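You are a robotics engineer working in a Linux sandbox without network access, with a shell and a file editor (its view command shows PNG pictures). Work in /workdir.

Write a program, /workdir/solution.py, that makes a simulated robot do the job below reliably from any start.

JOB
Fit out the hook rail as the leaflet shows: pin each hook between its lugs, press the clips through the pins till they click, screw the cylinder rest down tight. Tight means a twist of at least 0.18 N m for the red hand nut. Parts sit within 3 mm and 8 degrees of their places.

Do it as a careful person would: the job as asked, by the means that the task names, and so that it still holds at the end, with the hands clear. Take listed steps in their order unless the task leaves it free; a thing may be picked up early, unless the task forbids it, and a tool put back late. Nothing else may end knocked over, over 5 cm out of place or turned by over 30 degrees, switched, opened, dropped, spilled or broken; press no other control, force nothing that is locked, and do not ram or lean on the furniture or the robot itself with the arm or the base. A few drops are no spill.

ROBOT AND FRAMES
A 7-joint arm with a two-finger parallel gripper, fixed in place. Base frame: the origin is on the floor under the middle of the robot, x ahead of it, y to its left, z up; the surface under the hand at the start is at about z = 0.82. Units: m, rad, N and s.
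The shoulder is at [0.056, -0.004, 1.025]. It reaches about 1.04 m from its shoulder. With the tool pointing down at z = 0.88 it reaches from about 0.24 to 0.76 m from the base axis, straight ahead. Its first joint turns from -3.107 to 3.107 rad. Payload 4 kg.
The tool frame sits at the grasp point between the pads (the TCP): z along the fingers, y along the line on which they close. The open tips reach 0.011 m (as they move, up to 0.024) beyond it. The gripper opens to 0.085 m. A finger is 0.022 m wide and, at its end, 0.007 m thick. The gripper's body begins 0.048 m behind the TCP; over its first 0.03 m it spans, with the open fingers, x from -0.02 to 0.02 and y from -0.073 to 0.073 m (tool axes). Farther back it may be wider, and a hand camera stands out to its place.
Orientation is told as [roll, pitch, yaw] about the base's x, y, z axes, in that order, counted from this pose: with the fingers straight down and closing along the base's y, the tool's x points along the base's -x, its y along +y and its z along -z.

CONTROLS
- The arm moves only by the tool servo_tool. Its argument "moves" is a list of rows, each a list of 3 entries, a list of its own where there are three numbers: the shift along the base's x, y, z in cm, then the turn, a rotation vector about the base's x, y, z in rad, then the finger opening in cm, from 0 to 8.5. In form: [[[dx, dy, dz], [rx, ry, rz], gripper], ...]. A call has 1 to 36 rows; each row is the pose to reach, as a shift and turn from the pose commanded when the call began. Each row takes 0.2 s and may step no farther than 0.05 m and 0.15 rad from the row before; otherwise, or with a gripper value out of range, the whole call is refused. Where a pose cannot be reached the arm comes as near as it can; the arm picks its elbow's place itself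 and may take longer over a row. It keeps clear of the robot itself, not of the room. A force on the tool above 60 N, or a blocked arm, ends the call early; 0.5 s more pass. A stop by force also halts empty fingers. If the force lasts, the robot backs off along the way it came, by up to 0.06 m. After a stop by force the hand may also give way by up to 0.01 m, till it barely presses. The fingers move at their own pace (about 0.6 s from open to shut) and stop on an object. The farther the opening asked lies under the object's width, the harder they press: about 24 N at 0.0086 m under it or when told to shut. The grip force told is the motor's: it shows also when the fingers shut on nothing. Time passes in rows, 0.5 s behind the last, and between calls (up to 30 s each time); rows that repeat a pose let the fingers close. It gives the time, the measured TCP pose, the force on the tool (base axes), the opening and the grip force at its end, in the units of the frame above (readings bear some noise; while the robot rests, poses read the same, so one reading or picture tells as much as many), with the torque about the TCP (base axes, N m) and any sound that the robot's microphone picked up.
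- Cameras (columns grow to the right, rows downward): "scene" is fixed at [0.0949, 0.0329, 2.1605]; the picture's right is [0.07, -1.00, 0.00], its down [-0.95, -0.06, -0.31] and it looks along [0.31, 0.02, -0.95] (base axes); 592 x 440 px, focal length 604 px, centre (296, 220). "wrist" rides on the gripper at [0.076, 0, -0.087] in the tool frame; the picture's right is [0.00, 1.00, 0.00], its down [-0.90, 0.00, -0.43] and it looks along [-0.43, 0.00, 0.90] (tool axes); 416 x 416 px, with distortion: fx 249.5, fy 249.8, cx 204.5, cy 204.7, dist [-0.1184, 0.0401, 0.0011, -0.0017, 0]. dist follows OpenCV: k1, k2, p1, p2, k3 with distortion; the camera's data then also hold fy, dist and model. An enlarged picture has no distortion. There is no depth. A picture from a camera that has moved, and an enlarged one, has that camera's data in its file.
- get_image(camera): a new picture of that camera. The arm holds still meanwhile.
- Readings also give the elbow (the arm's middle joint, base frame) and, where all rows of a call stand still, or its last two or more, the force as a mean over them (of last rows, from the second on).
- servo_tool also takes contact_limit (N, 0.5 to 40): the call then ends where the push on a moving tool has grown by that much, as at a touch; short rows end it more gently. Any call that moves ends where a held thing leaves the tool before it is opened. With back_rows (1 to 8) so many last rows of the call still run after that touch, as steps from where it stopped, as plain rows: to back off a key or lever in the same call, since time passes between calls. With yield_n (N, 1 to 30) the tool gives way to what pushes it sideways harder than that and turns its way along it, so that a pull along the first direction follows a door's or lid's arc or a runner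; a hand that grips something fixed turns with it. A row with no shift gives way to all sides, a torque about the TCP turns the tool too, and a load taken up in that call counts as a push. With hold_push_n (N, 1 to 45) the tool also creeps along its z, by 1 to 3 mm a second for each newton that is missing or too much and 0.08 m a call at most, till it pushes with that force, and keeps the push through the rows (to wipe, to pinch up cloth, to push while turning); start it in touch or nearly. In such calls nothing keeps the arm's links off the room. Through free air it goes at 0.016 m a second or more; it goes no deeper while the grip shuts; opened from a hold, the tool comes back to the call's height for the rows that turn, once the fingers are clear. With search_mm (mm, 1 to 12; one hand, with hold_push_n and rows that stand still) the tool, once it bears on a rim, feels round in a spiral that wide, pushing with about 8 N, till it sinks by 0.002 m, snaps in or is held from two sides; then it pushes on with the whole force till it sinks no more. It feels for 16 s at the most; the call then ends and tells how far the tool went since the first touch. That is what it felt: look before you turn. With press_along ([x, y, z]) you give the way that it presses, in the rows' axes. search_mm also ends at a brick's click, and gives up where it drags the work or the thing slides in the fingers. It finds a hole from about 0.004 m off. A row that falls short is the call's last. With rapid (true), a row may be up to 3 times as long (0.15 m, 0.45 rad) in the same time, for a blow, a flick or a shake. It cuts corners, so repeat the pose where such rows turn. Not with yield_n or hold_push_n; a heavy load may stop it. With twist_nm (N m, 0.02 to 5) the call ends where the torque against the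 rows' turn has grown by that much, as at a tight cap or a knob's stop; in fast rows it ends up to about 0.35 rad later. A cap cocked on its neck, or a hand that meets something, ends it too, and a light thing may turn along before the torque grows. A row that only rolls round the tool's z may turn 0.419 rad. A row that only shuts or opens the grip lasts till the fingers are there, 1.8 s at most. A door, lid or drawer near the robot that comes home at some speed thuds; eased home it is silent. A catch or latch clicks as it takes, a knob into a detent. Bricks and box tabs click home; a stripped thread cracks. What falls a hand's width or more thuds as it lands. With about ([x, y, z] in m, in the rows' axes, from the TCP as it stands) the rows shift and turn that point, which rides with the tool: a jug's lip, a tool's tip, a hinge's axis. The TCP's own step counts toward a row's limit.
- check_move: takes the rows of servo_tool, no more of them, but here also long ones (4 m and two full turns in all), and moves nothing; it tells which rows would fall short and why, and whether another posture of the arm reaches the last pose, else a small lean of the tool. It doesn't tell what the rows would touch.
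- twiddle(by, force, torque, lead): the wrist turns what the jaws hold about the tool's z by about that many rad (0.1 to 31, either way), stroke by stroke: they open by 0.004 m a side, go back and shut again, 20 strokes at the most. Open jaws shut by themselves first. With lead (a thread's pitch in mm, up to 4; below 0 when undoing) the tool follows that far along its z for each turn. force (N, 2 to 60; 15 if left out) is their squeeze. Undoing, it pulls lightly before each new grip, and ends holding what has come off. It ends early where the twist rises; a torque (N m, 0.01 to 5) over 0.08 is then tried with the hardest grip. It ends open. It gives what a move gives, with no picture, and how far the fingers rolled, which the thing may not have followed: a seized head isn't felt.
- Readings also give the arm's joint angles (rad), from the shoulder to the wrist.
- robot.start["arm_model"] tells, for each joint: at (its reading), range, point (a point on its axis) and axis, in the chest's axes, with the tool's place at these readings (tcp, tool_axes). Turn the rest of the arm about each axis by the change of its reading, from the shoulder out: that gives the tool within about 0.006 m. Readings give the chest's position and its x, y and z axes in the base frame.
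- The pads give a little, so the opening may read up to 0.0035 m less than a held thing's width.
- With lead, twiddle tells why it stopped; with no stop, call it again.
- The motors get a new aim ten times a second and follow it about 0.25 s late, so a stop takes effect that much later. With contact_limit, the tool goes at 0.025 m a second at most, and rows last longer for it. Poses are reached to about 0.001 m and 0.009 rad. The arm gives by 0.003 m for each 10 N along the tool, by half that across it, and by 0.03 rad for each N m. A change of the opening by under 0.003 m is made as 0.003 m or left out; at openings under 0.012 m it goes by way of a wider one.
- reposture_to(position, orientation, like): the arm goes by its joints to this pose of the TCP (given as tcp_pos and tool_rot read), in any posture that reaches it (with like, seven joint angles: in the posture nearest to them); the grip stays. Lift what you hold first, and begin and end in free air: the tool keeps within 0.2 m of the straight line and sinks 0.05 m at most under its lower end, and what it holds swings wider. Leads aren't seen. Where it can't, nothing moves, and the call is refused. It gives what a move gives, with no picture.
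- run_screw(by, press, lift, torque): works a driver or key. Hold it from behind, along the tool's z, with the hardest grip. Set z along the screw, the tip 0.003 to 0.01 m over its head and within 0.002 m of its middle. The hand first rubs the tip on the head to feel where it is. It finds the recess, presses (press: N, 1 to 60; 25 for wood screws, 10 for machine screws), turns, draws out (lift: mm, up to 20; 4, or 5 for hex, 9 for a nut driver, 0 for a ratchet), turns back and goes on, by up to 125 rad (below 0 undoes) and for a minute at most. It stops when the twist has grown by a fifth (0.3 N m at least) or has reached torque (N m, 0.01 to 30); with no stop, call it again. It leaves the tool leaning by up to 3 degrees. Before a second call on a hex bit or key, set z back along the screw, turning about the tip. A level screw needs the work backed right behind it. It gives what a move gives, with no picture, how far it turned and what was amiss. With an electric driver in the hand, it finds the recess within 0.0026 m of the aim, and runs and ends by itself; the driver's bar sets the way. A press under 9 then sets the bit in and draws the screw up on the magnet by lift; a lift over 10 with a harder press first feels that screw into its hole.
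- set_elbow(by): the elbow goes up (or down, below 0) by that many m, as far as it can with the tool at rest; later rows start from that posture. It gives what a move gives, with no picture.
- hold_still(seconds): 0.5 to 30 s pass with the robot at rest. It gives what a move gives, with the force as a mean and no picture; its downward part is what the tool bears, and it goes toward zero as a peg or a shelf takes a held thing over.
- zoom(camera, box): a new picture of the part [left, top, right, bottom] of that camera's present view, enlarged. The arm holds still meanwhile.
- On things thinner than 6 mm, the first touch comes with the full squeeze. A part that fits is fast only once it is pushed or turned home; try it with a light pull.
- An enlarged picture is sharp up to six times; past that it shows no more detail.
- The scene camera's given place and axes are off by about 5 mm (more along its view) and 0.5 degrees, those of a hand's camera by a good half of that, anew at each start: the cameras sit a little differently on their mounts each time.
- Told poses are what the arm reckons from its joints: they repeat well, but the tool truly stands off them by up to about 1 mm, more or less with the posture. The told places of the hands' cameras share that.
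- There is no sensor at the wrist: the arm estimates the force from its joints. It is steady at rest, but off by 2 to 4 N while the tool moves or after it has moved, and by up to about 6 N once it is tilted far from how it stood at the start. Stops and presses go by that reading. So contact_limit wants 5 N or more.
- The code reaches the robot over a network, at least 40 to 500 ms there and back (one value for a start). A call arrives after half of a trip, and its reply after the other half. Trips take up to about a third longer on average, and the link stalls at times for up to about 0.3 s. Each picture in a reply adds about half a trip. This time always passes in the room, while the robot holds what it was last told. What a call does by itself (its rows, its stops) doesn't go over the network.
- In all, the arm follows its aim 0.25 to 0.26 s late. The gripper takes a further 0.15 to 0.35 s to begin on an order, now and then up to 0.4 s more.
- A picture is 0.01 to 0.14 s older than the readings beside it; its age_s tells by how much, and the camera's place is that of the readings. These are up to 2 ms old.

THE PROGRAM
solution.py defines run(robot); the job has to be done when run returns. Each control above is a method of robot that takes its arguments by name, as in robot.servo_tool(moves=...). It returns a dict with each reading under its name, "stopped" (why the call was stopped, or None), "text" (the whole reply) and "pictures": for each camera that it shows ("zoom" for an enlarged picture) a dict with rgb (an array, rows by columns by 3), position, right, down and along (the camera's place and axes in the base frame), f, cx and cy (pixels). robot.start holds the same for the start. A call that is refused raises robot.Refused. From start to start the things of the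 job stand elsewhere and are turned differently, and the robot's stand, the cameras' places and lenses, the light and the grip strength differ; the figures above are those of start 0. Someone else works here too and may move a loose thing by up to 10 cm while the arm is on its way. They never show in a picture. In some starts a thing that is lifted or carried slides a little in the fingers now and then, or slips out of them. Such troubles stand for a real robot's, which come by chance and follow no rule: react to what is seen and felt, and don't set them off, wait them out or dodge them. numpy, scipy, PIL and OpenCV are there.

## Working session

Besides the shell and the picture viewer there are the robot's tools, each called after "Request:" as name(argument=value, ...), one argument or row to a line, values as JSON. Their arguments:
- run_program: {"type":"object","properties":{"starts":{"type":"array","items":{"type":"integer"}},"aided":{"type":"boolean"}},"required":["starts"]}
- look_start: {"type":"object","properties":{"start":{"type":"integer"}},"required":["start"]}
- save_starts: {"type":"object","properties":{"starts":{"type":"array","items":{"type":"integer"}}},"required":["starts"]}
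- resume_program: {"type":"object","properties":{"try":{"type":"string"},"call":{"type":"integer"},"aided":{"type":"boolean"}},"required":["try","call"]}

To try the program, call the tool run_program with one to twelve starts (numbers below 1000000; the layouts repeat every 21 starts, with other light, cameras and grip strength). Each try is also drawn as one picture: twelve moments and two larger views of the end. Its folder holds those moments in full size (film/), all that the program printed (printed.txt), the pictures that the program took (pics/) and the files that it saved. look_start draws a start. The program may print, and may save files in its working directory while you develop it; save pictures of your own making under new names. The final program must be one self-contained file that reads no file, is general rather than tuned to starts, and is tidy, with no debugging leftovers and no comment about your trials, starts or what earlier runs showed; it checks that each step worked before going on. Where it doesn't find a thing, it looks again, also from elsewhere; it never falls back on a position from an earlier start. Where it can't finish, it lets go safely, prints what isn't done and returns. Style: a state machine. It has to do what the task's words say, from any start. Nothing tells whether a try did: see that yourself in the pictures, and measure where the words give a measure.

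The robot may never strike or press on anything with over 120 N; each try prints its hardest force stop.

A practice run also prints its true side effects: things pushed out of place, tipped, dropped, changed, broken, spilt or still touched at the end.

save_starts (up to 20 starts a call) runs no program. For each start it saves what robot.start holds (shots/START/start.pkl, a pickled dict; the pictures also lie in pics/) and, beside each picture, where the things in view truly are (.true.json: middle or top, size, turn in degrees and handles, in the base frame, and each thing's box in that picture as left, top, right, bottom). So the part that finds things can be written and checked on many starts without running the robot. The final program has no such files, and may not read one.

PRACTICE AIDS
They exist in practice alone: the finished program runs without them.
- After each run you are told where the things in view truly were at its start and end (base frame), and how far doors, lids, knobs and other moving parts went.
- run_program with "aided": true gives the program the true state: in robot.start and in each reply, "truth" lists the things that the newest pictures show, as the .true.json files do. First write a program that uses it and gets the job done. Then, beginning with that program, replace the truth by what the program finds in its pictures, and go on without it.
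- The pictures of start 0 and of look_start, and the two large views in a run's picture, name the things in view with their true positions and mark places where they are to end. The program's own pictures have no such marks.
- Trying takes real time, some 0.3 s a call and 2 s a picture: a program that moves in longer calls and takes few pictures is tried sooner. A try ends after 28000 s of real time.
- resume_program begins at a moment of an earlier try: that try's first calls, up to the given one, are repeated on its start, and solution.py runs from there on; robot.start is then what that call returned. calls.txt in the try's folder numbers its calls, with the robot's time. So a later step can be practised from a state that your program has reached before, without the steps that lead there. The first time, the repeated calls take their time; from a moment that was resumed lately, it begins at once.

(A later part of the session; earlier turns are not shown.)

View /workdir/tmp/a.png

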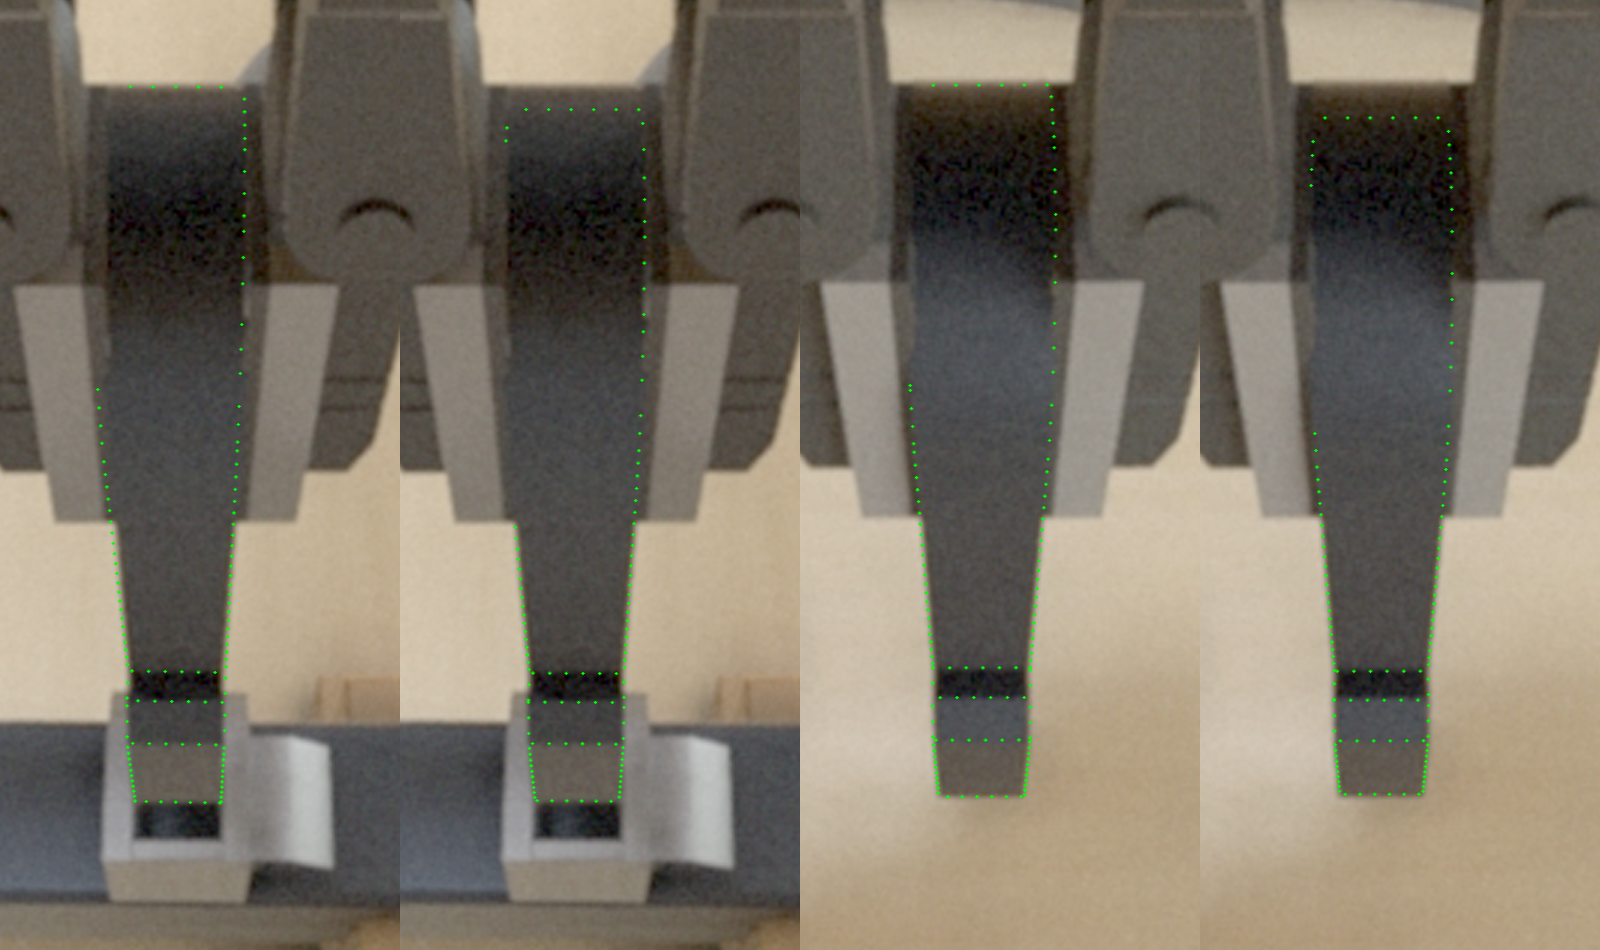

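```bash
cd /workdir; wc -l dev/*.py; cat dev/mk.sh; cat dev/f_job.py
```

```text
   351 dev/a_core.py
   167 dev/b_models.py
    61 dev/ba.py
    32 dev/ba2.py
    16 dev/ba3.py
   224 dev/c_arm.py
    85 dev/calib.py
   270 dev/d_find.py
   122 dev/dbg.py
    44 dev/drop.py
    12 dev/e1.py
    32 dev/e2.py
    36 dev/e3.py
   458 dev/e_place.py
   779 dev/f_job.py
    74 dev/lib0.py
    25 dev/tools.py
    14 dev/x1.py
    19 dev/x2.py
    14 dev/x3.py
  2835 total
#!/bin/sh
cd /workdir; cat dev/a_core.py dev/b_models.py dev/c_arm.py dev/d_find.py dev/e_place.py $(ls dev/f_job.py 2>/dev/null) "$@" > solution.py; python3 -c "import ast;ast.parse(open('solution.py').read())"


# ---------------------------------------------------------------- ways to take a part and to set it down

STEEPEST = 62 * DEG
REGRASP = 10


class Grasp:
    """The tool's pose in a part's frame, with the pads on both sides of a point (mm, degrees).

    Without spin the pads close along y and the camera is toward -x; a lean below zero tips the hand toward
    its camera. side shifts the pads toward the camera, and depth is how far their tips pass the point.
    A depth below zero makes it a pinch: the tips press on what the part lies on, so as not to ride over it.
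    """

    def __init__(self, point, width, cost, spin=0, roll=0, lean=0, side=0, depth=8):
        R = Rotation.from_euler("ZXY", (spin, roll, lean), degrees=True).as_rotvec()
        self.tool = mm(*point) @ turn(R) @ DOWN @ mm(side, 0, depth - reach_of_tips(width))
        self.point, self.width, self.cost, self.pinch = np.array(point) * MM, width, cost, depth < 0

    @lru_cache(maxsize=None)
    def fits(self, shape):
        """Whether the hand, a little open, comes to this grasp without meeting the rest of the part."""
        part = Obstacles([Thing("", shape, pose=np.eye(4))], -np.inf)
        return all(part.clearance(hand_shape(round(self.width + 7)), self.tool @ mm(z=-back)) > 0 for back in (0, 15, 30))


def grasps_all_round(point, width, depths, spin=0, roll=0, cost=3, leans=range(0, 360, 15)):
    """Grasps from all sides across one line, also with the corners of the pads, for a part that has fallen anyhow."""
    return [Grasp(point, width, cost + (max(depths) - depth) / 2 + abs(side) / 5, spin + flip, -roll if flip else roll, lean,
                  side * (11 - min(depth, 6)), depth)
            for flip, lean, side, depth in product((0, 180), leans, (0, -1, 1), depths)]


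def hook_grasps(point, depths, flats, edges):
    """By its faces from above; a fallen hook also by its eye, by the flats of its strap, or across its edges."""
    grasps = [Grasp(point, 12, 0.7 * (spin > 0) + abs(lean) / 40 + (depth < max(depths)), spin, lean=lean, depth=depth)
              for spin, lean, depth in product((-90, 90), (0, -12, 12, -25, 25, -40, 40), depths)]
    for spot in ((0, 0, 4), *edges):
        grasps += grasps_all_round(spot, 12, (8, 4), 90)
    for spot, width, roll in [((0, 0, 0), 26, 0), ((0, -6, 0), 26, 90), *flats]:
        grasps += grasps_all_round(spot, width, (4.4, 3), 0, roll)
    return grasps


def pin_grasps():
    """By the head, to push it in; by the shank or by its ends, to lay it down the right way up."""
    grasps = [Grasp((-HEAD_LENGTH / 2, 0, 0), 2 * HEAD_RADIUS, 0.6 * (way < 0) + abs(side - 8) / 10 + (6 - depth) / 2,
                    90 - 90 * way, roll * way, lean * way, side * way, depth)
              for roll, way, lean, side, depth in product((0, -5, 5, -10, 10, -14, 14, -20, 20, -30, 30), (1, -1),
                                                          (0, -3, -6, -12, -20, -30), (8, 10, 3), (6, 4.5, 3, 2))]
    slants = [(0, 3.5), *product((-35, -15, 15, 35, 45, 55, 75), (3.2, 4.5))]
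    for x, roll, way, (lean, depth) in product((19, 32), range(0, 360, 15), (1, -1), slants):
        grasps.append(Grasp((x, 0, 0), 2 * SHANK_RADIUS, 5.2 - depth / 2 + (x > 19), 90 - 90 * way, roll * way, lean * way,
                            np.sign(lean) * (11 - depth) * way, depth))
    for roll in range(0, 360, 30):
        grasps += [Grasp((16.4, 0, 0), HEAD_LENGTH + PIN_LENGTH, 5, spin, 0, roll, depth=3) for spin in (-90, 90)]
    return grasps


def clip_grasps():
    """The pads reach well down the straight leg, which keeps the clip upright while it is pressed.

    A fallen clip is also taken across its loop from any side or by its faces; where it lies flat, it is pinched end to end.
    """
    loop, legs = (LOOP, 21.3), ((0, 3.9, 3), 10.2)
    leans, reaches = (10, 7, 15, 22, 30, 40), ((15, 8), (13, 8), (11, 7), (8, 3))
    grasps = [Grasp(*loop, 0.7 * (way > 0) + abs(lean - 10) / 25 + (15 - depth) / 2,
                    90 - 90 * way, 0, lean * way, -side * way, depth)
              for way, lean, (depth, side) in product((1, -1), leans, reaches)]
    grasps += grasps_all_round(*loop, (7, 5, 3.5), cost=5) + grasps_all_round(*legs, (5,), cost=7)
    grasps += grasps_all_round(LOOP, 2.4, (9, 6, 2), 90, cost=5)
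    for y, z in ((4, 18), (4, 4), (18, 38), (9, 46), (0, 34)):
        grasps += grasps_all_round((0, y, z), 2.4, (2.5,), 90, cost=8)
    return grasps + [Grasp((0, y, 24), 48.2, 6 + abs(y - 6) / 8, spin, -90 if spin else 90, lean, depth=-0.8)
                     for y, spin, lean in product((6, 2, 10), (0, 180), (90, -90))]


def rest_grasps():
    """By the band from above; a fallen rest also by the band from any side, or by its plate."""
    spots = {a: apply(shift(y=-182.4) @ turn(Z * a * DEG), (0, 148.5, 12)) for a in (0, -9.5, 9.5, -17, 17)}
    grasps = [Grasp(spot, 3.2, abs(a) / 12 + abs(lean) / 30, a + spin, lean=lean, depth=depth) for a, spot in spots.items()
              for spin, (lean, depth) in product((0, 180), ((0, 6.5), (-15, 3.5), (15, 3.5), (-30, 2), (30, 2)))]
    for a in (-9.5, 9.5, -17, 17):
        grasps += grasps_all_round(spots[a] - 4 * Z, 3.2, (4,), a, cost=4)
    for y in (0, -18):
        grasps += grasps_all_round((0, y, 2), 30, (4, 0.8), 90, cost=4)
    return grasps + grasps_all_round((0, 0, 2), REST_THICKNESS, (8,), 0, 90, 4)


def nut_grasps():
    """Between the lobes or across two of them, and from any side, since the nut may have fallen over."""
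    grasps = grasps_all_round((0, 0, 10), NUT_HEIGHT, (5,), 0, 90, 5)
    for spin in range(0, 360, 30):
        width, cost = (30.3, 0.5) if spin % 60 else (26.5, 0)
        grasps += [Grasp((0, 0, 14), width, cost + abs(lean) / 30 + (11 - depth) / 5, spin, 0, lean, depth=depth)
                   for lean, depth in product((0, -8, 8, -15, 15, -22, 22), (11, 8, 5.5))]
        grasps += grasps_all_round((0, 0, 13.5), width, (7, 4), spin, cost=cost + 2) if spin < 180 else []
    return grasps


class Goal:
    """A pose for a part, reached along `way` over the last `run` mm; the hand may slant by `slant` at most.

    Its seat costs nothing; any other place costs the more, the more regrasps are still to come. leads_on tells
    whether the part can be taken on to a cheaper goal from its landing, the worst place where it may come to lie
    (None while that is not known).
    """

    def __init__(self, pose, run, way=-Z, cost=0.0, slant=STEEPEST, leads_on=None):
        self.pose, self.run, self.way, self.cost, self.slant = pose, run * MM, way, cost, slant
        self.final, self.snug = cost == 0, cost < REGRASP
        self.leads_on, self.landing = self.final or leads_on, pose

    def short(self, pose):
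        """How far a pose lies before the goal, along the way."""
        return (self.pose[:3, 3] - pose[:3, 3]) @ self.way

    def before(self, distance):
        return shift(*(-distance * self.way)) @ self.pose


class Step:
    """A step of the leaflet: a part, its seat on the rail, and the point of the part that goes in first.

    The part is pushed in with `push` N, and is in once it is less than `slack` mm from its seat.
    """

    def __init__(self, part, seat, run, grasps, push, slack, lead=(0, 0, 0), way=-Z):
        self.part, self.seat, self.run, self.way = part, seat, run, way
        self.grasps, self.push, self.slack, self.lead = grasps, push, slack * MM, np.array(lead) * MM
        self.attempts, self.fast = 0, False


def slant_of(T):
    return angle_between(T[:3, 2], -Z)


# ---------------------------------------------------------------- the job

BACK_OFF = 40
TIGHT = 0.3
PATIENCE = 48


class Job(Workplace):
    """The state machine. Each state is a method that returns the next one, or raises Trouble."""

    def __init__(self, robot):
        super().__init__(robot)
        hooks = [hook_grasps((0, -8, 68), (27, 18), flats=[((0, -13, 52), 35.9, 0), ((0, 3, 28), 4, 0)],
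                             edges=[(0, 3, 35), (0, -13, 72)]),
                 hook_grasps((0, -5, 37), (21, 11), flats=[((0, -26, 55), 4, 0), ((0, -11, 38), 4, 90)],
                             edges=[(0, -8, 37), (0, -26, 54)])]
        pins, clips, self.steps = pin_grasps(), clip_grasps(), []
        for k, side in enumerate((-1, 1)):
            pin = mm(side * (LUG_CENTRE + LUG_OUTER + 0.5), 0, PIN_LEVEL - 0.3) @ turn(Z * np.pi * k)
            self.steps += [Step(self.hooks[k], mm(side * LUG_CENTRE, -0.7, PIN_LEVEL), 32, hooks[k], 5, 5, (0, 0, -13)),
                           Step(self.pins[k], pin, PIN_LENGTH + 4, pins, 10, 3, (PIN_LENGTH, 0, 0), X),
                           Step(self.clips[k], pin @ mm(CROSS_HOLE, 0, -CLIP_DEPTH), 22, clips, 5, 3)]
        self.steps += [Step(self.rest, mm(z=RAIL_TOP), 21, rest_grasps(), 5, 3),
                       Step(self.nut, mm(z=RAIL_TOP + REST_THICKNESS), 18, nut_grasps(), 5, 10)]
        self.step = self.grasp = self.goal = self.back = None
        self.goals, self.gap, self.daring, self.straight_on = [], 85, 0.0, False
        self.setbacks, self.surveyed = 0, False

    @property
    def part(self):
        return self.step.part

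    def run(self):
        state = self.survey
        while state:
            try:
                state = state()
            except Trouble as trouble:
                print(f"Trouble: {trouble}.")
                self.setbacks += 1
                if self.step:
                    self.step.attempts += 1
                spent = self.setbacks > 12 or self.step and self.step.attempts > PATIENCE + 6
                state = None if state == self.finish else self.finish if spent else self.recover
        undone = [step.part.name for step in self.steps if not step.part.fitted]
        print(f"Not done: {', '.join(undone)}." if undone else "The hook rail is fitted out.")

    # ------------------------------------------------------------ planning

    def seat(self, step):
        """Where the part of a step belongs; a clip belongs in its pin as that really lies."""
        seat = self.rail.pose @ step.seat
        if step.part in self.clips:
            seat[:2, 3] = apply(self.pins[self.clips.index(step.part)].pose, np.array([CROSS_HOLE, 0, 3]) * MM)[:2]
        return Goal(seat, step.run, seat[:3, :3] @ step.way)

    def engaged(self):
        """Whether the part is on its way into its seat, so that it can only go on or back."""
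        seat, pose = self.seat(self.step), self.part.pose
        short = seat.short(pose)
        return (self.part in [*self.pins, *self.clips, self.nut] and short < seat.run - 5 * MM
                and np.linalg.norm(apply(pose, self.step.lead) - apply(seat.before(short), self.step.lead)) < 3.5 * MM
                and angle_between(pose[:3, :3] @ self.step.way, seat.way) < 15 * DEG)

    def seated(self, step):
        miss = offset(self.seat(step).pose, step.part.pose)
        turned = angle_between(step.part.pose[:3, 2], Z) if step.part is self.nut else np.linalg.norm(miss[3:])
        clicked = step.fast and step.part in self.clips
        return np.linalg.norm(miss[:3]) < (3 if clicked else 2.2) * MM and turned < 6.5 * DEG

    def free_spot(self):
        """A place on the table before the rail that has room round it and is easy to reach."""
        obstacles = Obstacles(self.around(self.part))
        spots = [placed(*(self.rail.pose @ mm(x, y))[:2, 3], TABLE, 0)
                 for x, y in product(range(-280, 281, 40), (-110, -150, -190))]
        return max(spots, key=lambda T: obstacles.clearance(NUT, T, 0, 0.11) - abs(np.linalg.norm(T[:2, 3]) - 0.5) / 2
                   - max(self.kinematics.bearing(T[:3, 3]) - MAST + 20 * DEG, 0) / 6
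                   - np.linalg.norm(T[:3, 3] - self.part.centre) / 20)

    def ledges(self):
        """Goals at which a clip lies flat on the rail or a block's base, its loop out in the air for the pads.

        A brink is a frame on an edge or just inside a corner, with its x pointing outward.
        """
        def corner(x, y, z, way):
            return mm(x, y, z) @ turn(Z * way * DEG) @ mm(-6)

        brinks = [(self.rail, turn(Z * way * DEG) @ mm(RAIL_END, 0, RAIL_TOP)) for way in (0, 180)]
        brinks += [(self.rail, corner(side * SHELF_SIDE, SHELF_FRONT, RAIL_TOP, side * a - 90))
                   for side, a in product((-1, 1), (35, 45, 55))]
        for block, quarter in product(self.around(*self.loose[2:], self.rail, self.leaflet), range(4)):
            x, y, z = block.shape.halves[0][[quarter % 2, 1 - quarter % 2, 2]] / MM
            spots = [corner(x, y, 2 * z, 45), *(mm(x, share * y, 2 * z) for share in (-0.7, -0.35, 0, 0.35, 0.7))]
            brinks += [(block, turn(Z * quarter * np.pi / 2) @ spot) for spot in spots]
        obstacles, goals = Obstacles(self.around(self.part)), []
        for (thing, brink), (way, regrasps) in product(brinks, ((np.pi, 1), (0, 3))):
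            T = thing.pose @ brink @ mm(z=3.2) @ turn(Y * np.pi / 2) @ turn(Z * way) @ mm(0, -6.5, -30)
            if obstacles.clearance(CLIP, T) > 1.9 * MM:
                goals.append(Goal(T, 10, cost=REGRASP * regrasps + 3 * np.linalg.norm(T[:3, 3] - self.part.centre)))
                goals[-1].landing = mm(z=-2) @ T @ mm(z=-2)
        return goals

    def list_goals(self):
        """Where the part may go next, cheapest first: its seat, or another place from which it is taken anew.

        A pin can be left half way in. A clip can be left askew in its pin, laid on a ledge, or let go aslant to fall
        on the face that is to be next to the hook. Failing all else, a part in a tight place is brought into the open.
        """
        part, seat, run, spot = self.part, self.seat(self.step), self.step.run, self.free_spot()

        def on_table(lie, regrasps, leads_on=None, height=1.5):
            lie = shift(*-apply(lie, part.shape.model.centre)[:2], height * MM - lowest(part.shape, lie)) @ lie
            return [Goal(spot @ turn(Z * a * DEG) @ lie, 10, cost=REGRASP * regrasps, leads_on=leads_on)
                    for a in range(0, 360, 30)]

        goals = [seat]
        if part is self.nut:
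            goals = [Goal(seat.pose @ turn(Z * a * DEG), run, slant=6 * DEG) for a in range(0, 360, 15)]
        elif part in self.pins and not self.engaged():
            goals.append(Goal(seat.before(18 * MM), run - 18, seat.way, REGRASP / 2, leads_on=True))
< truncated lines 284-492 >
..., 6)) * spread(1.5, 0.7, 2, 3, 4, 2)
            near = [Fit([view], model, best.pose @ loop @ nudge(step) @ inv(loop),
                        covariance(spread(1.2, 0.7, 2, 3, 5, 2), loop), others, 60) for step in steps]
            best = max([fit for fit in near if fit.count > 0.8 * best.count and fit.quality > best.quality + 0.06],
                       key=lambda fit: fit.quality, default=best)
        self.hold = inv(view.tool) @ best.pose
        return view

    def see_seat(self, view):
        """Allows for the little by which the tool truly stands off its told pose, as the rail in the picture shows."""
        point = self.goal.pose[:3, 3]
        frame, sight = inv(self.rail.pose) @ shift(*point), unit(view.eye - point)
        fit = Fit([view], RAIL.model, self.rail.pose, covariance(spread(0.7, 0.7, 0.7, 0.15, 0.15, 0.15), frame),
                  self.solids(point, self.rail), 30)
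        if fit.quality > 0.55:
            miss = (fit.pose @ frame)[:3, 3] - point
            self.hold = inv(self.pose) @ shift(*(sight * (miss @ sight) - miss)) @ self.pose @ self.hold

    def gripping(self):
        return self.opening > max(self.grasp.width - 4.5, self.order + 0.7) and self.reading["finger_force"] > 2

    def clicked(self):
        """Whether the clip was heard to go home, and not to come out again since."""
        return max(self.heard.rfind("snap"), self.heard.rfind("click")) > self.heard.rfind("pop")

    def choose_goal(self, goals):
        """Takes the best of the goals for the part as it is held; tells whether any would do."""
        self.daring += 0.3
        best = self.best_goal(goals, self.hold, self.grasp.width)
        self.daring -= 0.3
        if best:
            _, self.goal, self.gap = best
        return bool(best)

    def let_go(self):
        """Opens the fingers a little and draws the hand back."""
        self.ease()
        if self.held:
            self.held.pose, self.held = self.pose @ self.hold, None
        self.back = self.pose @ mm(z=-BACK_OFF)
        self.grip(self.gap)
        self.move(self.back, 8 * MM)
        self.back = None

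    def lower(self):
        """Lets go of the part on whatever is below it."""
        self.creep(shift(z=TABLE - self.pose[2, 3]) @ self.pose, 6, 3)
        self.let_go()

    # ------------------------------------------------------------ the states

    def survey(self):
        """Finds the rail, sets the camera right against it, and takes a first look at the loose things."""
        scene, base = View(self.robot.start["pictures"]["scene"]), self.kinematics.shoulder
        middle = self.kinematics.bearing(scene.on_level(scene.size / 2, TABLE))
        self.rise()
        for bearing in middle + np.array([0, 25, -25, 50, -50]) * DEG:
            spot = np.r_[base[:2] + 0.54 * np.array([np.cos(bearing), np.sin(bearing)]), TABLE]
            self.reposture(looking_at(spot, bearing, 0, 0.5, 0))
            pads = self.see_pads()
            if self.see_rail(self.view(spot, 1)):
                break
        else:
            raise Trouble("the rail was not found")
        self.measure_rail(pads)
        for x, y, slant in [(0, -70, 0), (-290, -60, 0), (290, -60, 0), (150, -260, 0), (-150, -260, 0),
                            (-90, 0, -40), (90, 0, -40), (150, 100, 0), (-150, 100, 0)]:
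            view = self.look_down_on(apply(self.rail.pose, np.array([x, y, 0]) * MM), slant * DEG)
            if view and not slant:
                self.review(view)
            if view:
                self.keep_picture(view)
        near, far = sorted(self.steps[1:5:3], key=lambda step: np.linalg.norm((self.rail.pose @ step.seat)[:2, 3]))
        if self.at_home(near.part) and not self.at_home(far.part):
            near.part.pose, far.part.pose = far.part.pose, near.part.pose
        self.surveyed = True
        return self.choose

    def choose(self):
        """Takes up the first step of the leaflet that is not done."""
        self.step = next((step for step in self.steps if not step.part.fitted), None)
        return self.find if self.step else self.finish

    def find(self):
        self.locate(self.part, doubt=self.setbacks % 3 == 2)
        if self.part in self.clips and not self.at_home(self.part) and not self.engaged():
            self.measure_blocks()
        return self.judge

    def check(self):
        """Looks at the part where it was let go."""
        return self.judge if self.inspect(self.part) else self.find

    def judge(self):
        self.part.fitted = self.seated(self.step) and (self.step.fast or self.part not in [*self.clips, self.nut])
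        if self.part.fitted:
            self.setbacks = 0
            return self.choose
        return self.pick if self.step.attempts < PATIENCE else self.finish

    def pick(self):
        part, seat, engaged = self.part, self.seat(self.step), self.engaged()
        if not self.plan():
            return self.drag
        self.grip(self.gap)
        self.travel(part.pose @ self.grasp.tool @ mm(z=-BACK_OFF))
        if not self.still_there(part):
            raise Trouble(f"the {part.name} is no longer where it was")
        T, self.back = part.pose @ self.grasp.tool, self.pose
        self.aim(T @ mm(z=-BACK_OFF + 5), T[:3, 2], np.zeros(3), 0.55)
        if self.creep(T @ mm(z=-2 * self.grasp.pinch), 8, 3):
            raise Trouble(f"the fingers met something on their way to the {part.name}")
        if self.grasp.pinch:
            self.grip(self.grasp.width + 5)
            self.creep(mm(z=-5) @ T, 5, 0.7)
            self.glide([mm(z=-6) @ self.pose])
        self.grip(self.grasp.width - 3.5 if self.grasp.pinch else 0)
        if not self.gripping() or self.opening > self.grasp.width + 2.5:
            raise Trouble(f"the fingers did not close on the {part.name} as they should")
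        self.held, self.hold, self.back, part.taken = part, inv(self.pose) @ part.pose, None, True
        self.step.attempts, self.step.fast, self.setbacks = self.step.attempts + 1, False, 0
        self.ease()
        if not self.gripping():
            raise Trouble(f"the {part.name} sprang out of the fingers")
        if self.straight_on:
            return self.tighten if part is self.nut else self.push_on
        self.heard = ""
        for T in [shift(*(seat.short(part.pose) - seat.run) * seat.way) @ self.pose] if engaged else self.way_up():
            if self.creep(T, 15, 4):
                self.let_go()
                raise Trouble(f"the {part.name} is caught on something")
        return self.carry

    def drag(self):
        """Draws a part that cannot be grasped where it lies into the open, under the shut fingertips.

        They are not drawn along if they have slid off it on to another thing.
        """
        if self.engaged():
            raise Trouble(f"there is no way to take the {self.part.name} on")
        T, move = self.plan_drag()
        self.step.attempts, self.gap = self.step.attempts + 1, 0
        self.grip(0)
        self.travel(mm(z=4) @ T @ mm(z=-BACK_OFF))
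        self.back = self.pose
        if self.creep(mm(z=4) @ T, 8, 3) or not self.creep(mm(z=-6) @ T, 6):
            raise Trouble(f"the {self.part.name} was not felt where it should be")
        if T[2, 3] - self.pose[2, 3] < 2.5 * MM or self.obstacles(-np.inf).clearance(hand_shape(0), self.pose) > 1 * MM:
            self.glide([mm(z=-1.5) @ self.pose])
            start = self.pose
            self.creep(shift(*move) @ start, 12, 3)
            self.part.pose = self.pose @ inv(start) @ self.part.pose
        self.ease()
        self.glide([mm(z=8) @ self.pose])
        self.let_go()
        return self.check

    def carry(self):
        """Brings the part before its goal, and makes sure there how it is held."""
        self.see_hold()
        for _ in range(4):
            if not self.choose_goal([g for g in self.goals if not g.snug or self.setbacks < 3]):
                raise Trouble(f"there is no way to set the {self.part.name} down as it is held")
            before = shift(z=8 * MM) @ self.goal.before(self.goal.run)
            self.travel(before @ inv(self.hold))
            view = self.see_hold()
            miss = offset(before, self.pose @ self.hold)
            if np.linalg.norm(miss / spread(4, 4, 4, 6, 6, 6)) < 1 and self.choose_goal([self.goal]):
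                if self.goal.snug:
                    self.see_seat(view)
                return self.set_down
        raise Trouble(f"the {self.part.name} keeps shifting in the fingers")

    def push_on(self):
        """Goes on with a part that was left on its way into its seat, and lets go of it where it ends."""
        self.goal = self.goals[0]
        self.creep(self.goal.before(self.goal.run) @ inv(self.hold), 10)
        if self.slide_in() < self.step.slack and self.part in self.clips:
            return self.press
        self.let_go()
        return self.check

    def set_down(self):
        """Lines the part up and slides it along the way into its goal."""
        goal = self.goal
        start, self.back = goal.before(goal.run) @ inv(self.hold), self.pose
        if self.creep(start, 6, 4):
            raise Trouble(f"the {self.part.name} met something before its place")
        self.aim(start, goal.way, apply(self.hold, self.step.lead), 0.3)
        short = self.slide_in()
        if goal.snug and short > self.step.slack:
            self.ease()
            self.creep(start, 25, 3)
            raise Trouble(f"the {self.part.name} stuck {short / MM:.0f} mm before its seat")
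        self.back = None
        if goal.final and self.part is self.nut:
            return self.tighten
        if goal.final and self.part in self.clips and slant_of(self.pose) < 33 * DEG:
            return self.press
        self.let_go()
        return self.check

    def press(self):
        """Presses the clip ever harder until it clicks, or slides too far in the fingers."""
        level, unpressed = self.pose[2, 3], self.pose @ self.hold
        for _ in range(12):
            if self.clicked() or level - self.pose[2, 3] > 5 * MM or self.force[2] > 22:
                break
            depth = np.clip((11 - self.force[2]) * 0.8, 2, 8)
            if self.follow(between(self.pose, mm(z=-depth) @ self.pose, 2 * MM)):
                break
        self.let_go()
        self.step.fast = self.clicked()
        self.part.pose = self.seat(self.step).pose if self.step.fast else unpressed
        return self.check if self.step.fast else self.bear_down

    def bear_down(self):
        """Presses a clip that has not clicked from above, the fingertips astride its loop, nearer the straight leg."""
        if not self.inspect(self.part):
            return self.find
        seat, self.gap = self.seat(self.step).pose, 17
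        top = np.array([0, (4.2, 3, 5.4)[self.step.attempts // 2 % 3], 45.4])
        poses = [seat @ Grasp(top, self.gap, 0, 90 - 90 * way, 0, lean * way, -side * way, 0).tool
                 for way, (lean, side) in product((-1, 1), ((7, 3), (10, 5), (15, 6), (22, 7)))]
        options = [(self.effort(self.obstacles(), mm(z=-7) @ T, self.gap, mm(z=30) @ T), T) for T in poses]
        options = [(effort[0], T) for effort, T in options if effort]
        if not options or np.abs(offset(seat, self.part.pose) / spread(4, 4, 4, 12, 12, 20)).max() > 1:
            return self.judge
        T = min(options, key=lambda option: option[0])[1]
        over = shift(*(apply(self.part.pose, LOOP * MM) - apply(seat, top * MM))[:2]) @ T
        self.step.attempts += 1
        self.grip(self.gap)
        self.travel(mm(z=30) @ over)
        self.aim(mm(z=8) @ over, -Z, np.zeros(3), 0.4)
        self.back = self.pose
        self.glide([mm(z=1) @ over])
        idle = self.force[2]
        for _ in range(14):
            miss = T[:3, 3] - self.pose[:3, 3]
            if self.clicked() or self.force[2] - idle > 24 or miss[2] > 6 * MM:
                break
            self.glide([shift(*miss[:2], -2 * MM) @ self.pose])
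        self.let_go()
        if self.clicked():
            self.step.fast, self.part.pose = True, seat
        return self.check

    def tighten(self):
        """Takes the nut high on its knob, and runs it down its thread until the twist says that it is tight."""
        self.ease()
        self.nut.pose, self.held = self.pose @ self.hold, None
        self.grip(self.grasp.width + 9)
        start = placed(*self.seat(self.step).pose[:2, 3], self.nut.pose[2, 3] + 8 * MM, twist(self.pose @ DOWN)) @ DOWN
        self.glide([start @ mm(z=-reach_of_tips(self.grasp.width))])
        level = self.pose[2, 3]
        for _ in range(6):
            stopped = self.call("twiddle", by=12.5, force=20, torque=TIGHT, lead=1.25)
            self.order = self.opening
            if stopped:
                break
        self.nut.pose = shift(z=self.pose[2, 3] - level) @ self.nut.pose
        self.step.fast, self.gap = "torque asked for" in (stopped or ""), 42
        self.let_go()
        return self.check

    def recover(self):
        """Gets the hand free after a trouble, and goes on from what it then holds."""
        dropped = self.held and not self.gripping()
        if dropped:
            self.held.pose, self.held = self.pose @ self.hold, None
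            self.part.lose()
        if not self.held and self.order < self.gap:
            self.grip(self.gap)
        if self.back is not None:
            back, self.back = self.back, None
            self.move(back, 8 * MM)
        if self.held:
            return self.carry if self.setbacks < 5 and self.step.attempts < PATIENCE else self.put_aside
        if self.setbacks > 8 or self.step and self.step.attempts >= PATIENCE:
            return self.finish
        if dropped and np.linalg.norm(self.part.last_seen - self.seat(self.step).pose[:3, 3]) < 0.1:
            return self.look_back
        return self.choose if self.surveyed else self.survey

    def put_aside(self):
        """Lowers the part, just as it is held, on to a free spot of the table, or else on to what is below."""
        level = lowest(self.part.shape, self.pose @ self.hold)
        above = shift(*(self.free_spot()[:3, 3] - [*self.pose[:2, 3], level - 0.04])) @ self.pose
        legs = self.route(above)
        if legs:
            self.travel(above, legs)
        self.lower()
        return self.look_back

    def look_back(self):
        """Makes sure that the part which this one goes into has not been knocked from its place."""
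        if self.part not in [*self.hooks, self.rest]:
            before = self.steps[self.steps.index(self.step) - 1]
            before.part.fitted = self.inspect(before.part) and self.seated(before)
        return self.choose

    def finish(self):
        """Puts down what is still held, and takes the hand clear of the work."""
        if self.held:
            self.lower()
        if self.surveyed:
            self.look_down_on(self.rail.pose[:3, 3])
        return None


def run(robot):
    Job(robot).run()
```

```bash
cd /workdir; sed -n 284,495p dev/f_job.py
```

```text
        back, least = T @ mm(z=-BACK_OFF), (0.8 - self.daring) * MM
        room = obstacles.clearance(hand_shape(round(width)), T)
        if room < least:
            return None
        strain = max(self.kinematics.strain(P) for P in (T, back, end, shift(z=15 * MM) @ end))
        if strain >= 1 + np.sqrt(self.daring) / 2:
            return None
        room = min([room] + [obstacles.clearance(hand_shape(round(width)), P) for P in between(T, end, 10 * MM)])
        for gap, needed in ((width + 12, 1.5 * MM), (width + 7, least)):
            free = min(room, *(obstacles.clearance(hand_shape(round(gap)), P) for P in [T, *between(T, back, 10 * MM)]))
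            if free > needed:
                cramped = 0.5 * max(2.5 - free / MM, 0) + 0.3 * (gap < width + 10)
                return strain + (slant_of(T) / (40 * DEG)) ** 2 + cramped, gap
        return None

    def best_goal(self, goals, hold, width, limit=np.inf):
        """The cheapest goal under a limit for a part that is held so: (cost, goal, opening), or None."""
        obstacles, best, tool = self.obstacles(), None, inv(hold)
        for goal in goals:
            if goal.cost >= limit:
                break
            if goal.leads_on is False or slant_of(goal.pose @ tool) > goal.slant + self.daring * 10 * DEG:
                continue
            effort = self.effort(obstacles, goal.pose @ tool, width, goal.before(goal.run) @ tool)
            if effort and goal.cost + effort[0] < limit:
                if goal.leads_on is None:
                    cheaper = [other for other in self.goals if other.cost < goal.cost - 4]
                    goal.leads_on = bool(self.best_grasp(goal.landing, cheaper, True))
                if goal.leads_on:
                    limit = goal.cost + effort[0]
                    best = limit, goal, effort[1]
        return best

    def best_grasp(self, pose, goals, any_will_do=False, out=25 * MM * Z):
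        """The cheapest grasp that takes the part from a pose to one of the goals: (grasp, opening), or None."""
        obstacles, best, limit = self.obstacles(lowest(self.part.shape, pose)), None, np.inf
        options = [(slant_of(pose @ grasp.tool), grasp) for grasp in self.step.grasps]
        options = [(grasp.cost + (slant / (40 * DEG)) ** 2, grasp) for slant, grasp in options if slant < STEEPEST]
        for least, grasp in sorted(options, key=lambda option: option[0]):
            if least >= limit or (best and any_will_do):
                break
            T = pose @ grasp.tool
            effort = grasp.fits(self.part.shape) and self.effort(obstacles, T, grasp.width, shift(*out) @ T)
            onward = effort and self.best_goal(goals, inv(grasp.tool), grasp.width, limit - grasp.cost - effort[0])
            if onward:
                best, limit = (grasp, effort[1]), grasp.cost + effort[0] + onward[0]
        return best

    def plan(self):
        """Chooses a grasp, at need with less room to spare; tells whether there is one."""
        part, seat, engaged = self.part, self.seat(self.step), self.engaged()
        short = max(seat.short(part.pose), 0)
        lined_up = part is self.nut or np.linalg.norm(offset(seat.pose, part.pose)[3:]) < 35 * DEG
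        for self.daring in (0.0, 0.7):
            self.goals = self.list_goals()
            if engaged and lined_up:
                onward = [Goal(g.pose, short / MM + 1.5, g.way, slant=g.slant) for g in self.goals if g.final]
                best = self.best_grasp(part.pose, onward, out=0 * Z)
                if best:
                    self.goals, self.straight_on = onward, True
                    self.grasp, self.gap = best
                    return True
            best = self.best_grasp(part.pose, self.goals, out=(short - seat.run) * seat.way if engaged else 25 * MM * Z)
            if best:
                self.straight_on = False
                self.grasp, self.gap = best
                return True
        return False

    def plan_drag(self):
        """A tool pose with the shut fingertips on top of the part, and a shift that draws it into the open.

        Where it is hemmed in, a short nudge has to do, another way each time. If they can, the fingertips stay
        clear of the other things even if the part gives way under them.
        """
        part, model, hand = self.part, self.part.shape.model, hand_shape(0)
        others, beside, itself = self.obstacles(), self.obstacles(-np.inf), Obstacles([part], -np.inf)

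        def room(move):
            return others.clearance(part.shape, shift(*move) @ part.pose, 0, 50 * MM)

        def merit(move):
            return room(move) - np.linalg.norm(move) / 8 - abs(np.linalg.norm((part.centre + move)[:2]) - 0.5) / 3

        moves = [apply(turn(Z * a * DEG), X * distance * MM) for a in range(0, 360, 15) for distance in (25, 45, 70)]
        least = min(room(0 * X), 3 * MM) - 2 * MM
        moves = sorted((m for m in moves if all(room(m * share) > least for share in np.arange(1, 9) / 8)), key=merit)[::-1]
        nudges = [apply(turn(Z * (2.4 * self.step.attempts + a * DEG)), X * 12 * MM) for a in range(0, 360, 45)]
        tops = np.maximum(model.n1 @ part.pose[2, :3], model.n2 @ part.pose[2, :3]) > 0.8
        spots = apply(part.pose, (model.a + model.b)[tops] / 2)
        spots = spots[np.linspace(0, len(spots) - 1, min(len(spots), 16)).astype(int)]
        spots = spots[np.argsort(np.linalg.norm((spots - part.centre)[:, :2], axis=1))]
        leans, spins = (0, 20, -20, 35, 50, 65), range(0, 360, 20)
        for choice, sink, lean, spot, spin in product((moves[:12], nudges), (7, 0), leans, spots, spins):
            T = Grasp(spot / MM, 0, 0, spin, 0, lean, 11 * np.sign(lean), 0).tool
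            if beside.clearance(hand, mm(z=-sink) @ T) < 1 * MM:
                continue
            way_in = [mm(z=4) @ T @ mm(z=-back) for back in range(0, BACK_OFF + 1, 10)]
            if (all(self.kinematics.strain(P) < 1 for P in way_in[::4]) and itself.clearance(hand, way_in[0]) > 2 * MM
                    and all(others.clearance(hand, P) > 1 * MM for P in [T, *way_in])):
                for move in choice:
                    end = shift(*move) @ T
                    way_out = [*between(T, end, 8 * MM), mm(z=8) @ end @ mm(z=-BACK_OFF)]
                    if (self.kinematics.strain(way_out[-1]) < 1 and all(others.clearance(hand, P) > 1 * MM for P in way_out)
                            and all(beside.clearance(hand, mm(z=-sink) @ P) > 1 * MM for P in way_out)):
                        return T, move
        raise Trouble(f"there is no way to take the {part.name}")

    def way_up(self):
        """Tool poses that lift the held part, after drawing it from under the rail if need be."""
        obstacles, low = Obstacles(self.around(self.part.holder)), shift(z=8 * MM) @ self.pose
        least = min(self.room(obstacles, low) - 1 * MM, 3 * MM)
        for distance, a in product((0, 15, 30, 45, 60), np.arange(12) * 30 * DEG):
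            aside = mm(distance * np.cos(a), distance * np.sin(a)) @ low
            poses = between(low, aside, 8 * MM) + between(aside, shift(z=0.07) @ aside, 8 * MM)
            if all(self.room(obstacles, T) > least for T in poses) and self.kinematics.strain(aside) < 1:
                return [low, aside, shift(z=18 * MM) @ aside] if distance else [shift(z=18 * MM) @ low]
        return [shift(z=18 * MM) @ low]

    # ------------------------------------------------------------ small moves and looks

    def creep(self, end, limit, step=1.5):
        """Moves the tool slowly to a pose; tells whether a touch of `limit` N stopped it."""
        stopped = self.follow(between(self.pose, end, step * MM, 0.03), contact_limit=limit)
        if stopped and "as much as was asked" not in stopped:
            raise Trouble(f"the arm stopped ({stopped})")
        return bool(stopped)

    def feel_round(self, way):
        """Leads a part that bears on a rim round in a widening spiral, with a growing push along the way."""
        side = unit(np.cross(way, self.pose[:3, 1]))
        turns = np.arange(24)[:, None]
        steps = way * np.minimum(1 + 0.7 * turns, 6) + np.minimum(0.5 + 0.15 * turns, 2) * (
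            side * np.cos(0.8 * turns) + np.cross(way, side) * np.sin(0.8 * turns))
        self.ease()
        self.glide([mm(*step) @ self.pose for step in [*steps, way * 6]])

    def slide_in(self):
        """Pushes the part along the way of its goal, feeling past rims; tells how far before the goal it stopped."""
        goal, step = self.goal, self.step
        if goal.final:
            beyond = 6 if self.part in [*self.pins, *self.hooks] else 3.5
        else:
            beyond = 3.5 if goal.way[2] < -0.5 else 0
        for tries_left in (2, 1, 0):
            distance = goal.short(self.pose @ self.hold) + beyond * MM
            self.creep(shift(*(goal.way * distance)) @ self.pose, step.push if goal.snug else 5)
            short = goal.short(self.pose @ self.hold)
            if short < step.slack or not (tries_left and goal.snug) or self.part in self.clips:
                break
            self.feel_round(goal.way)
            if goal.short(self.pose @ self.hold) > short - 1 * MM:
                break
        return short

    def see_hold(self):
        """Measures how the part sits in the fingers; it may have slid down, swung or rolled between the pads."""
        if not self.gripping():
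            raise Trouble(f"the {self.part.name} is no longer in the fingers")
        model, pads = self.part.shape.model, shift(*apply(self.hold, self.grasp.point))
        view = self.view(apply(self.pose @ self.hold, model.centre), model.radius + 16 * MM)
        others = self.solids(self.pose[:3, 3], self.part)
        down = pads @ turn(Y * np.arctan2(-view.tool[2, 0], -view.tool[2, 2]))
        if self.part in self.clips and self.grasp.width < 3:    # seen edge on, it shows only its sideways errors
            moves = [(np.eye(4), spread(0.2, 0.7, 0.2, 2, 0.3, 2))]
        else:
            rolls = (0, -14, 14, -28, 28) if self.part in self.clips else (0,)
            moves = [(np.eye(4), spread(0.7, 0.7, 0.7, 2, 2, 1.5))]
            moves += [(mm(z=way) @ turn(Y * swing * DEG) @ turn(X * roll * DEG), spread(1.2, 0.7, 3, 4, 7, 2))
                      for way, swing, roll in product((1, 6, 11, 16, 21), (0, -18, 18), rolls)]
        holds = [(down @ move @ inv(down) @ self.hold, sigma) for move, sigma in moves]
        fits = [Fit([view], model, view.tool @ hold, covariance(sigma, inv(hold) @ down), others, 60)
                for hold, sigma in holds]

        def merit(fit):
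            """The farther the part is to have slid, the better the picture has to bear it out."""
            slide = np.linalg.norm(apply(fit.pose, model.points) - apply(fits[0].pose, model.points), axis=1).mean()
            return fit.quality - 0.007 * slide / MM + 0.03 * (fit is fits[0])

        fair = [fit for fit in fits if fit.count > 40 and fit.quality > (SEEN - 0.04 if fit is fits[0] else SEEN + 0.1)]
        if not fair:
            raise Trouble(f"the {self.part.name} was not made out in the fingers")
        best = max(fair, key=merit)
        if self.part in self.clips and len(moves) > 1:          # one side of a thin wire is easily taken for the other
            loop, steps = mm(*LOOP), np.random.default_rng(0).normal(size=(24, 6)) * spread(1.5, 0.7, 2, 3, 4, 2)
            near = [Fit([view], model, best.pose @ loop @ nudge(step) @ inv(loop),
                        covariance(spread(1.2, 0.7, 2, 3, 5, 2), loop), others, 60) for step in steps]
            best = max([fit for fit in near if fit.count > 0.8 * best.count and fit.quality > best.quality + 0.06],
                       key=lambda fit: fit.quality, default=best)
        self.hold = inv(view.tool) @ best.pose
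        return view

    def see_seat(self, view):
        """Allows for the little by which the tool truly stands off its told pose, as the rail in the picture shows."""
        point = self.goal.pose[:3, 3]
        frame, sight = inv(self.rail.pose) @ shift(*point), unit(view.eye - point)
        fit = Fit([view], RAIL.model, self.rail.pose, covariance(spread(0.7, 0.7, 0.7, 0.15, 0.15, 0.15), frame),
                  self.solids(point, self.rail), 30)
        if fit.quality > 0.55:
            miss = (fit.pose @ frame)[:3, 3] - point
            self.hold = inv(self.pose) @ shift(*(sight * (miss @ sight) - miss)) @ self.pose @ self.hold

    def gripping(self):
        return self.opening > max(self.grasp.width - 4.5, self.order + 0.7) and self.reading["finger_force"] > 2

    def clicked(self):
        """Whether the clip was heard to go home, and not to come out again since."""
        return max(self.heard.rfind("snap"), self.heard.rfind("click")) > self.heard.rfind("pop")

    def choose_goal(self, goals):
        """Takes the best of the goals for the part as it is held; tells whether any would do."""
        self.daring += 0.3
```

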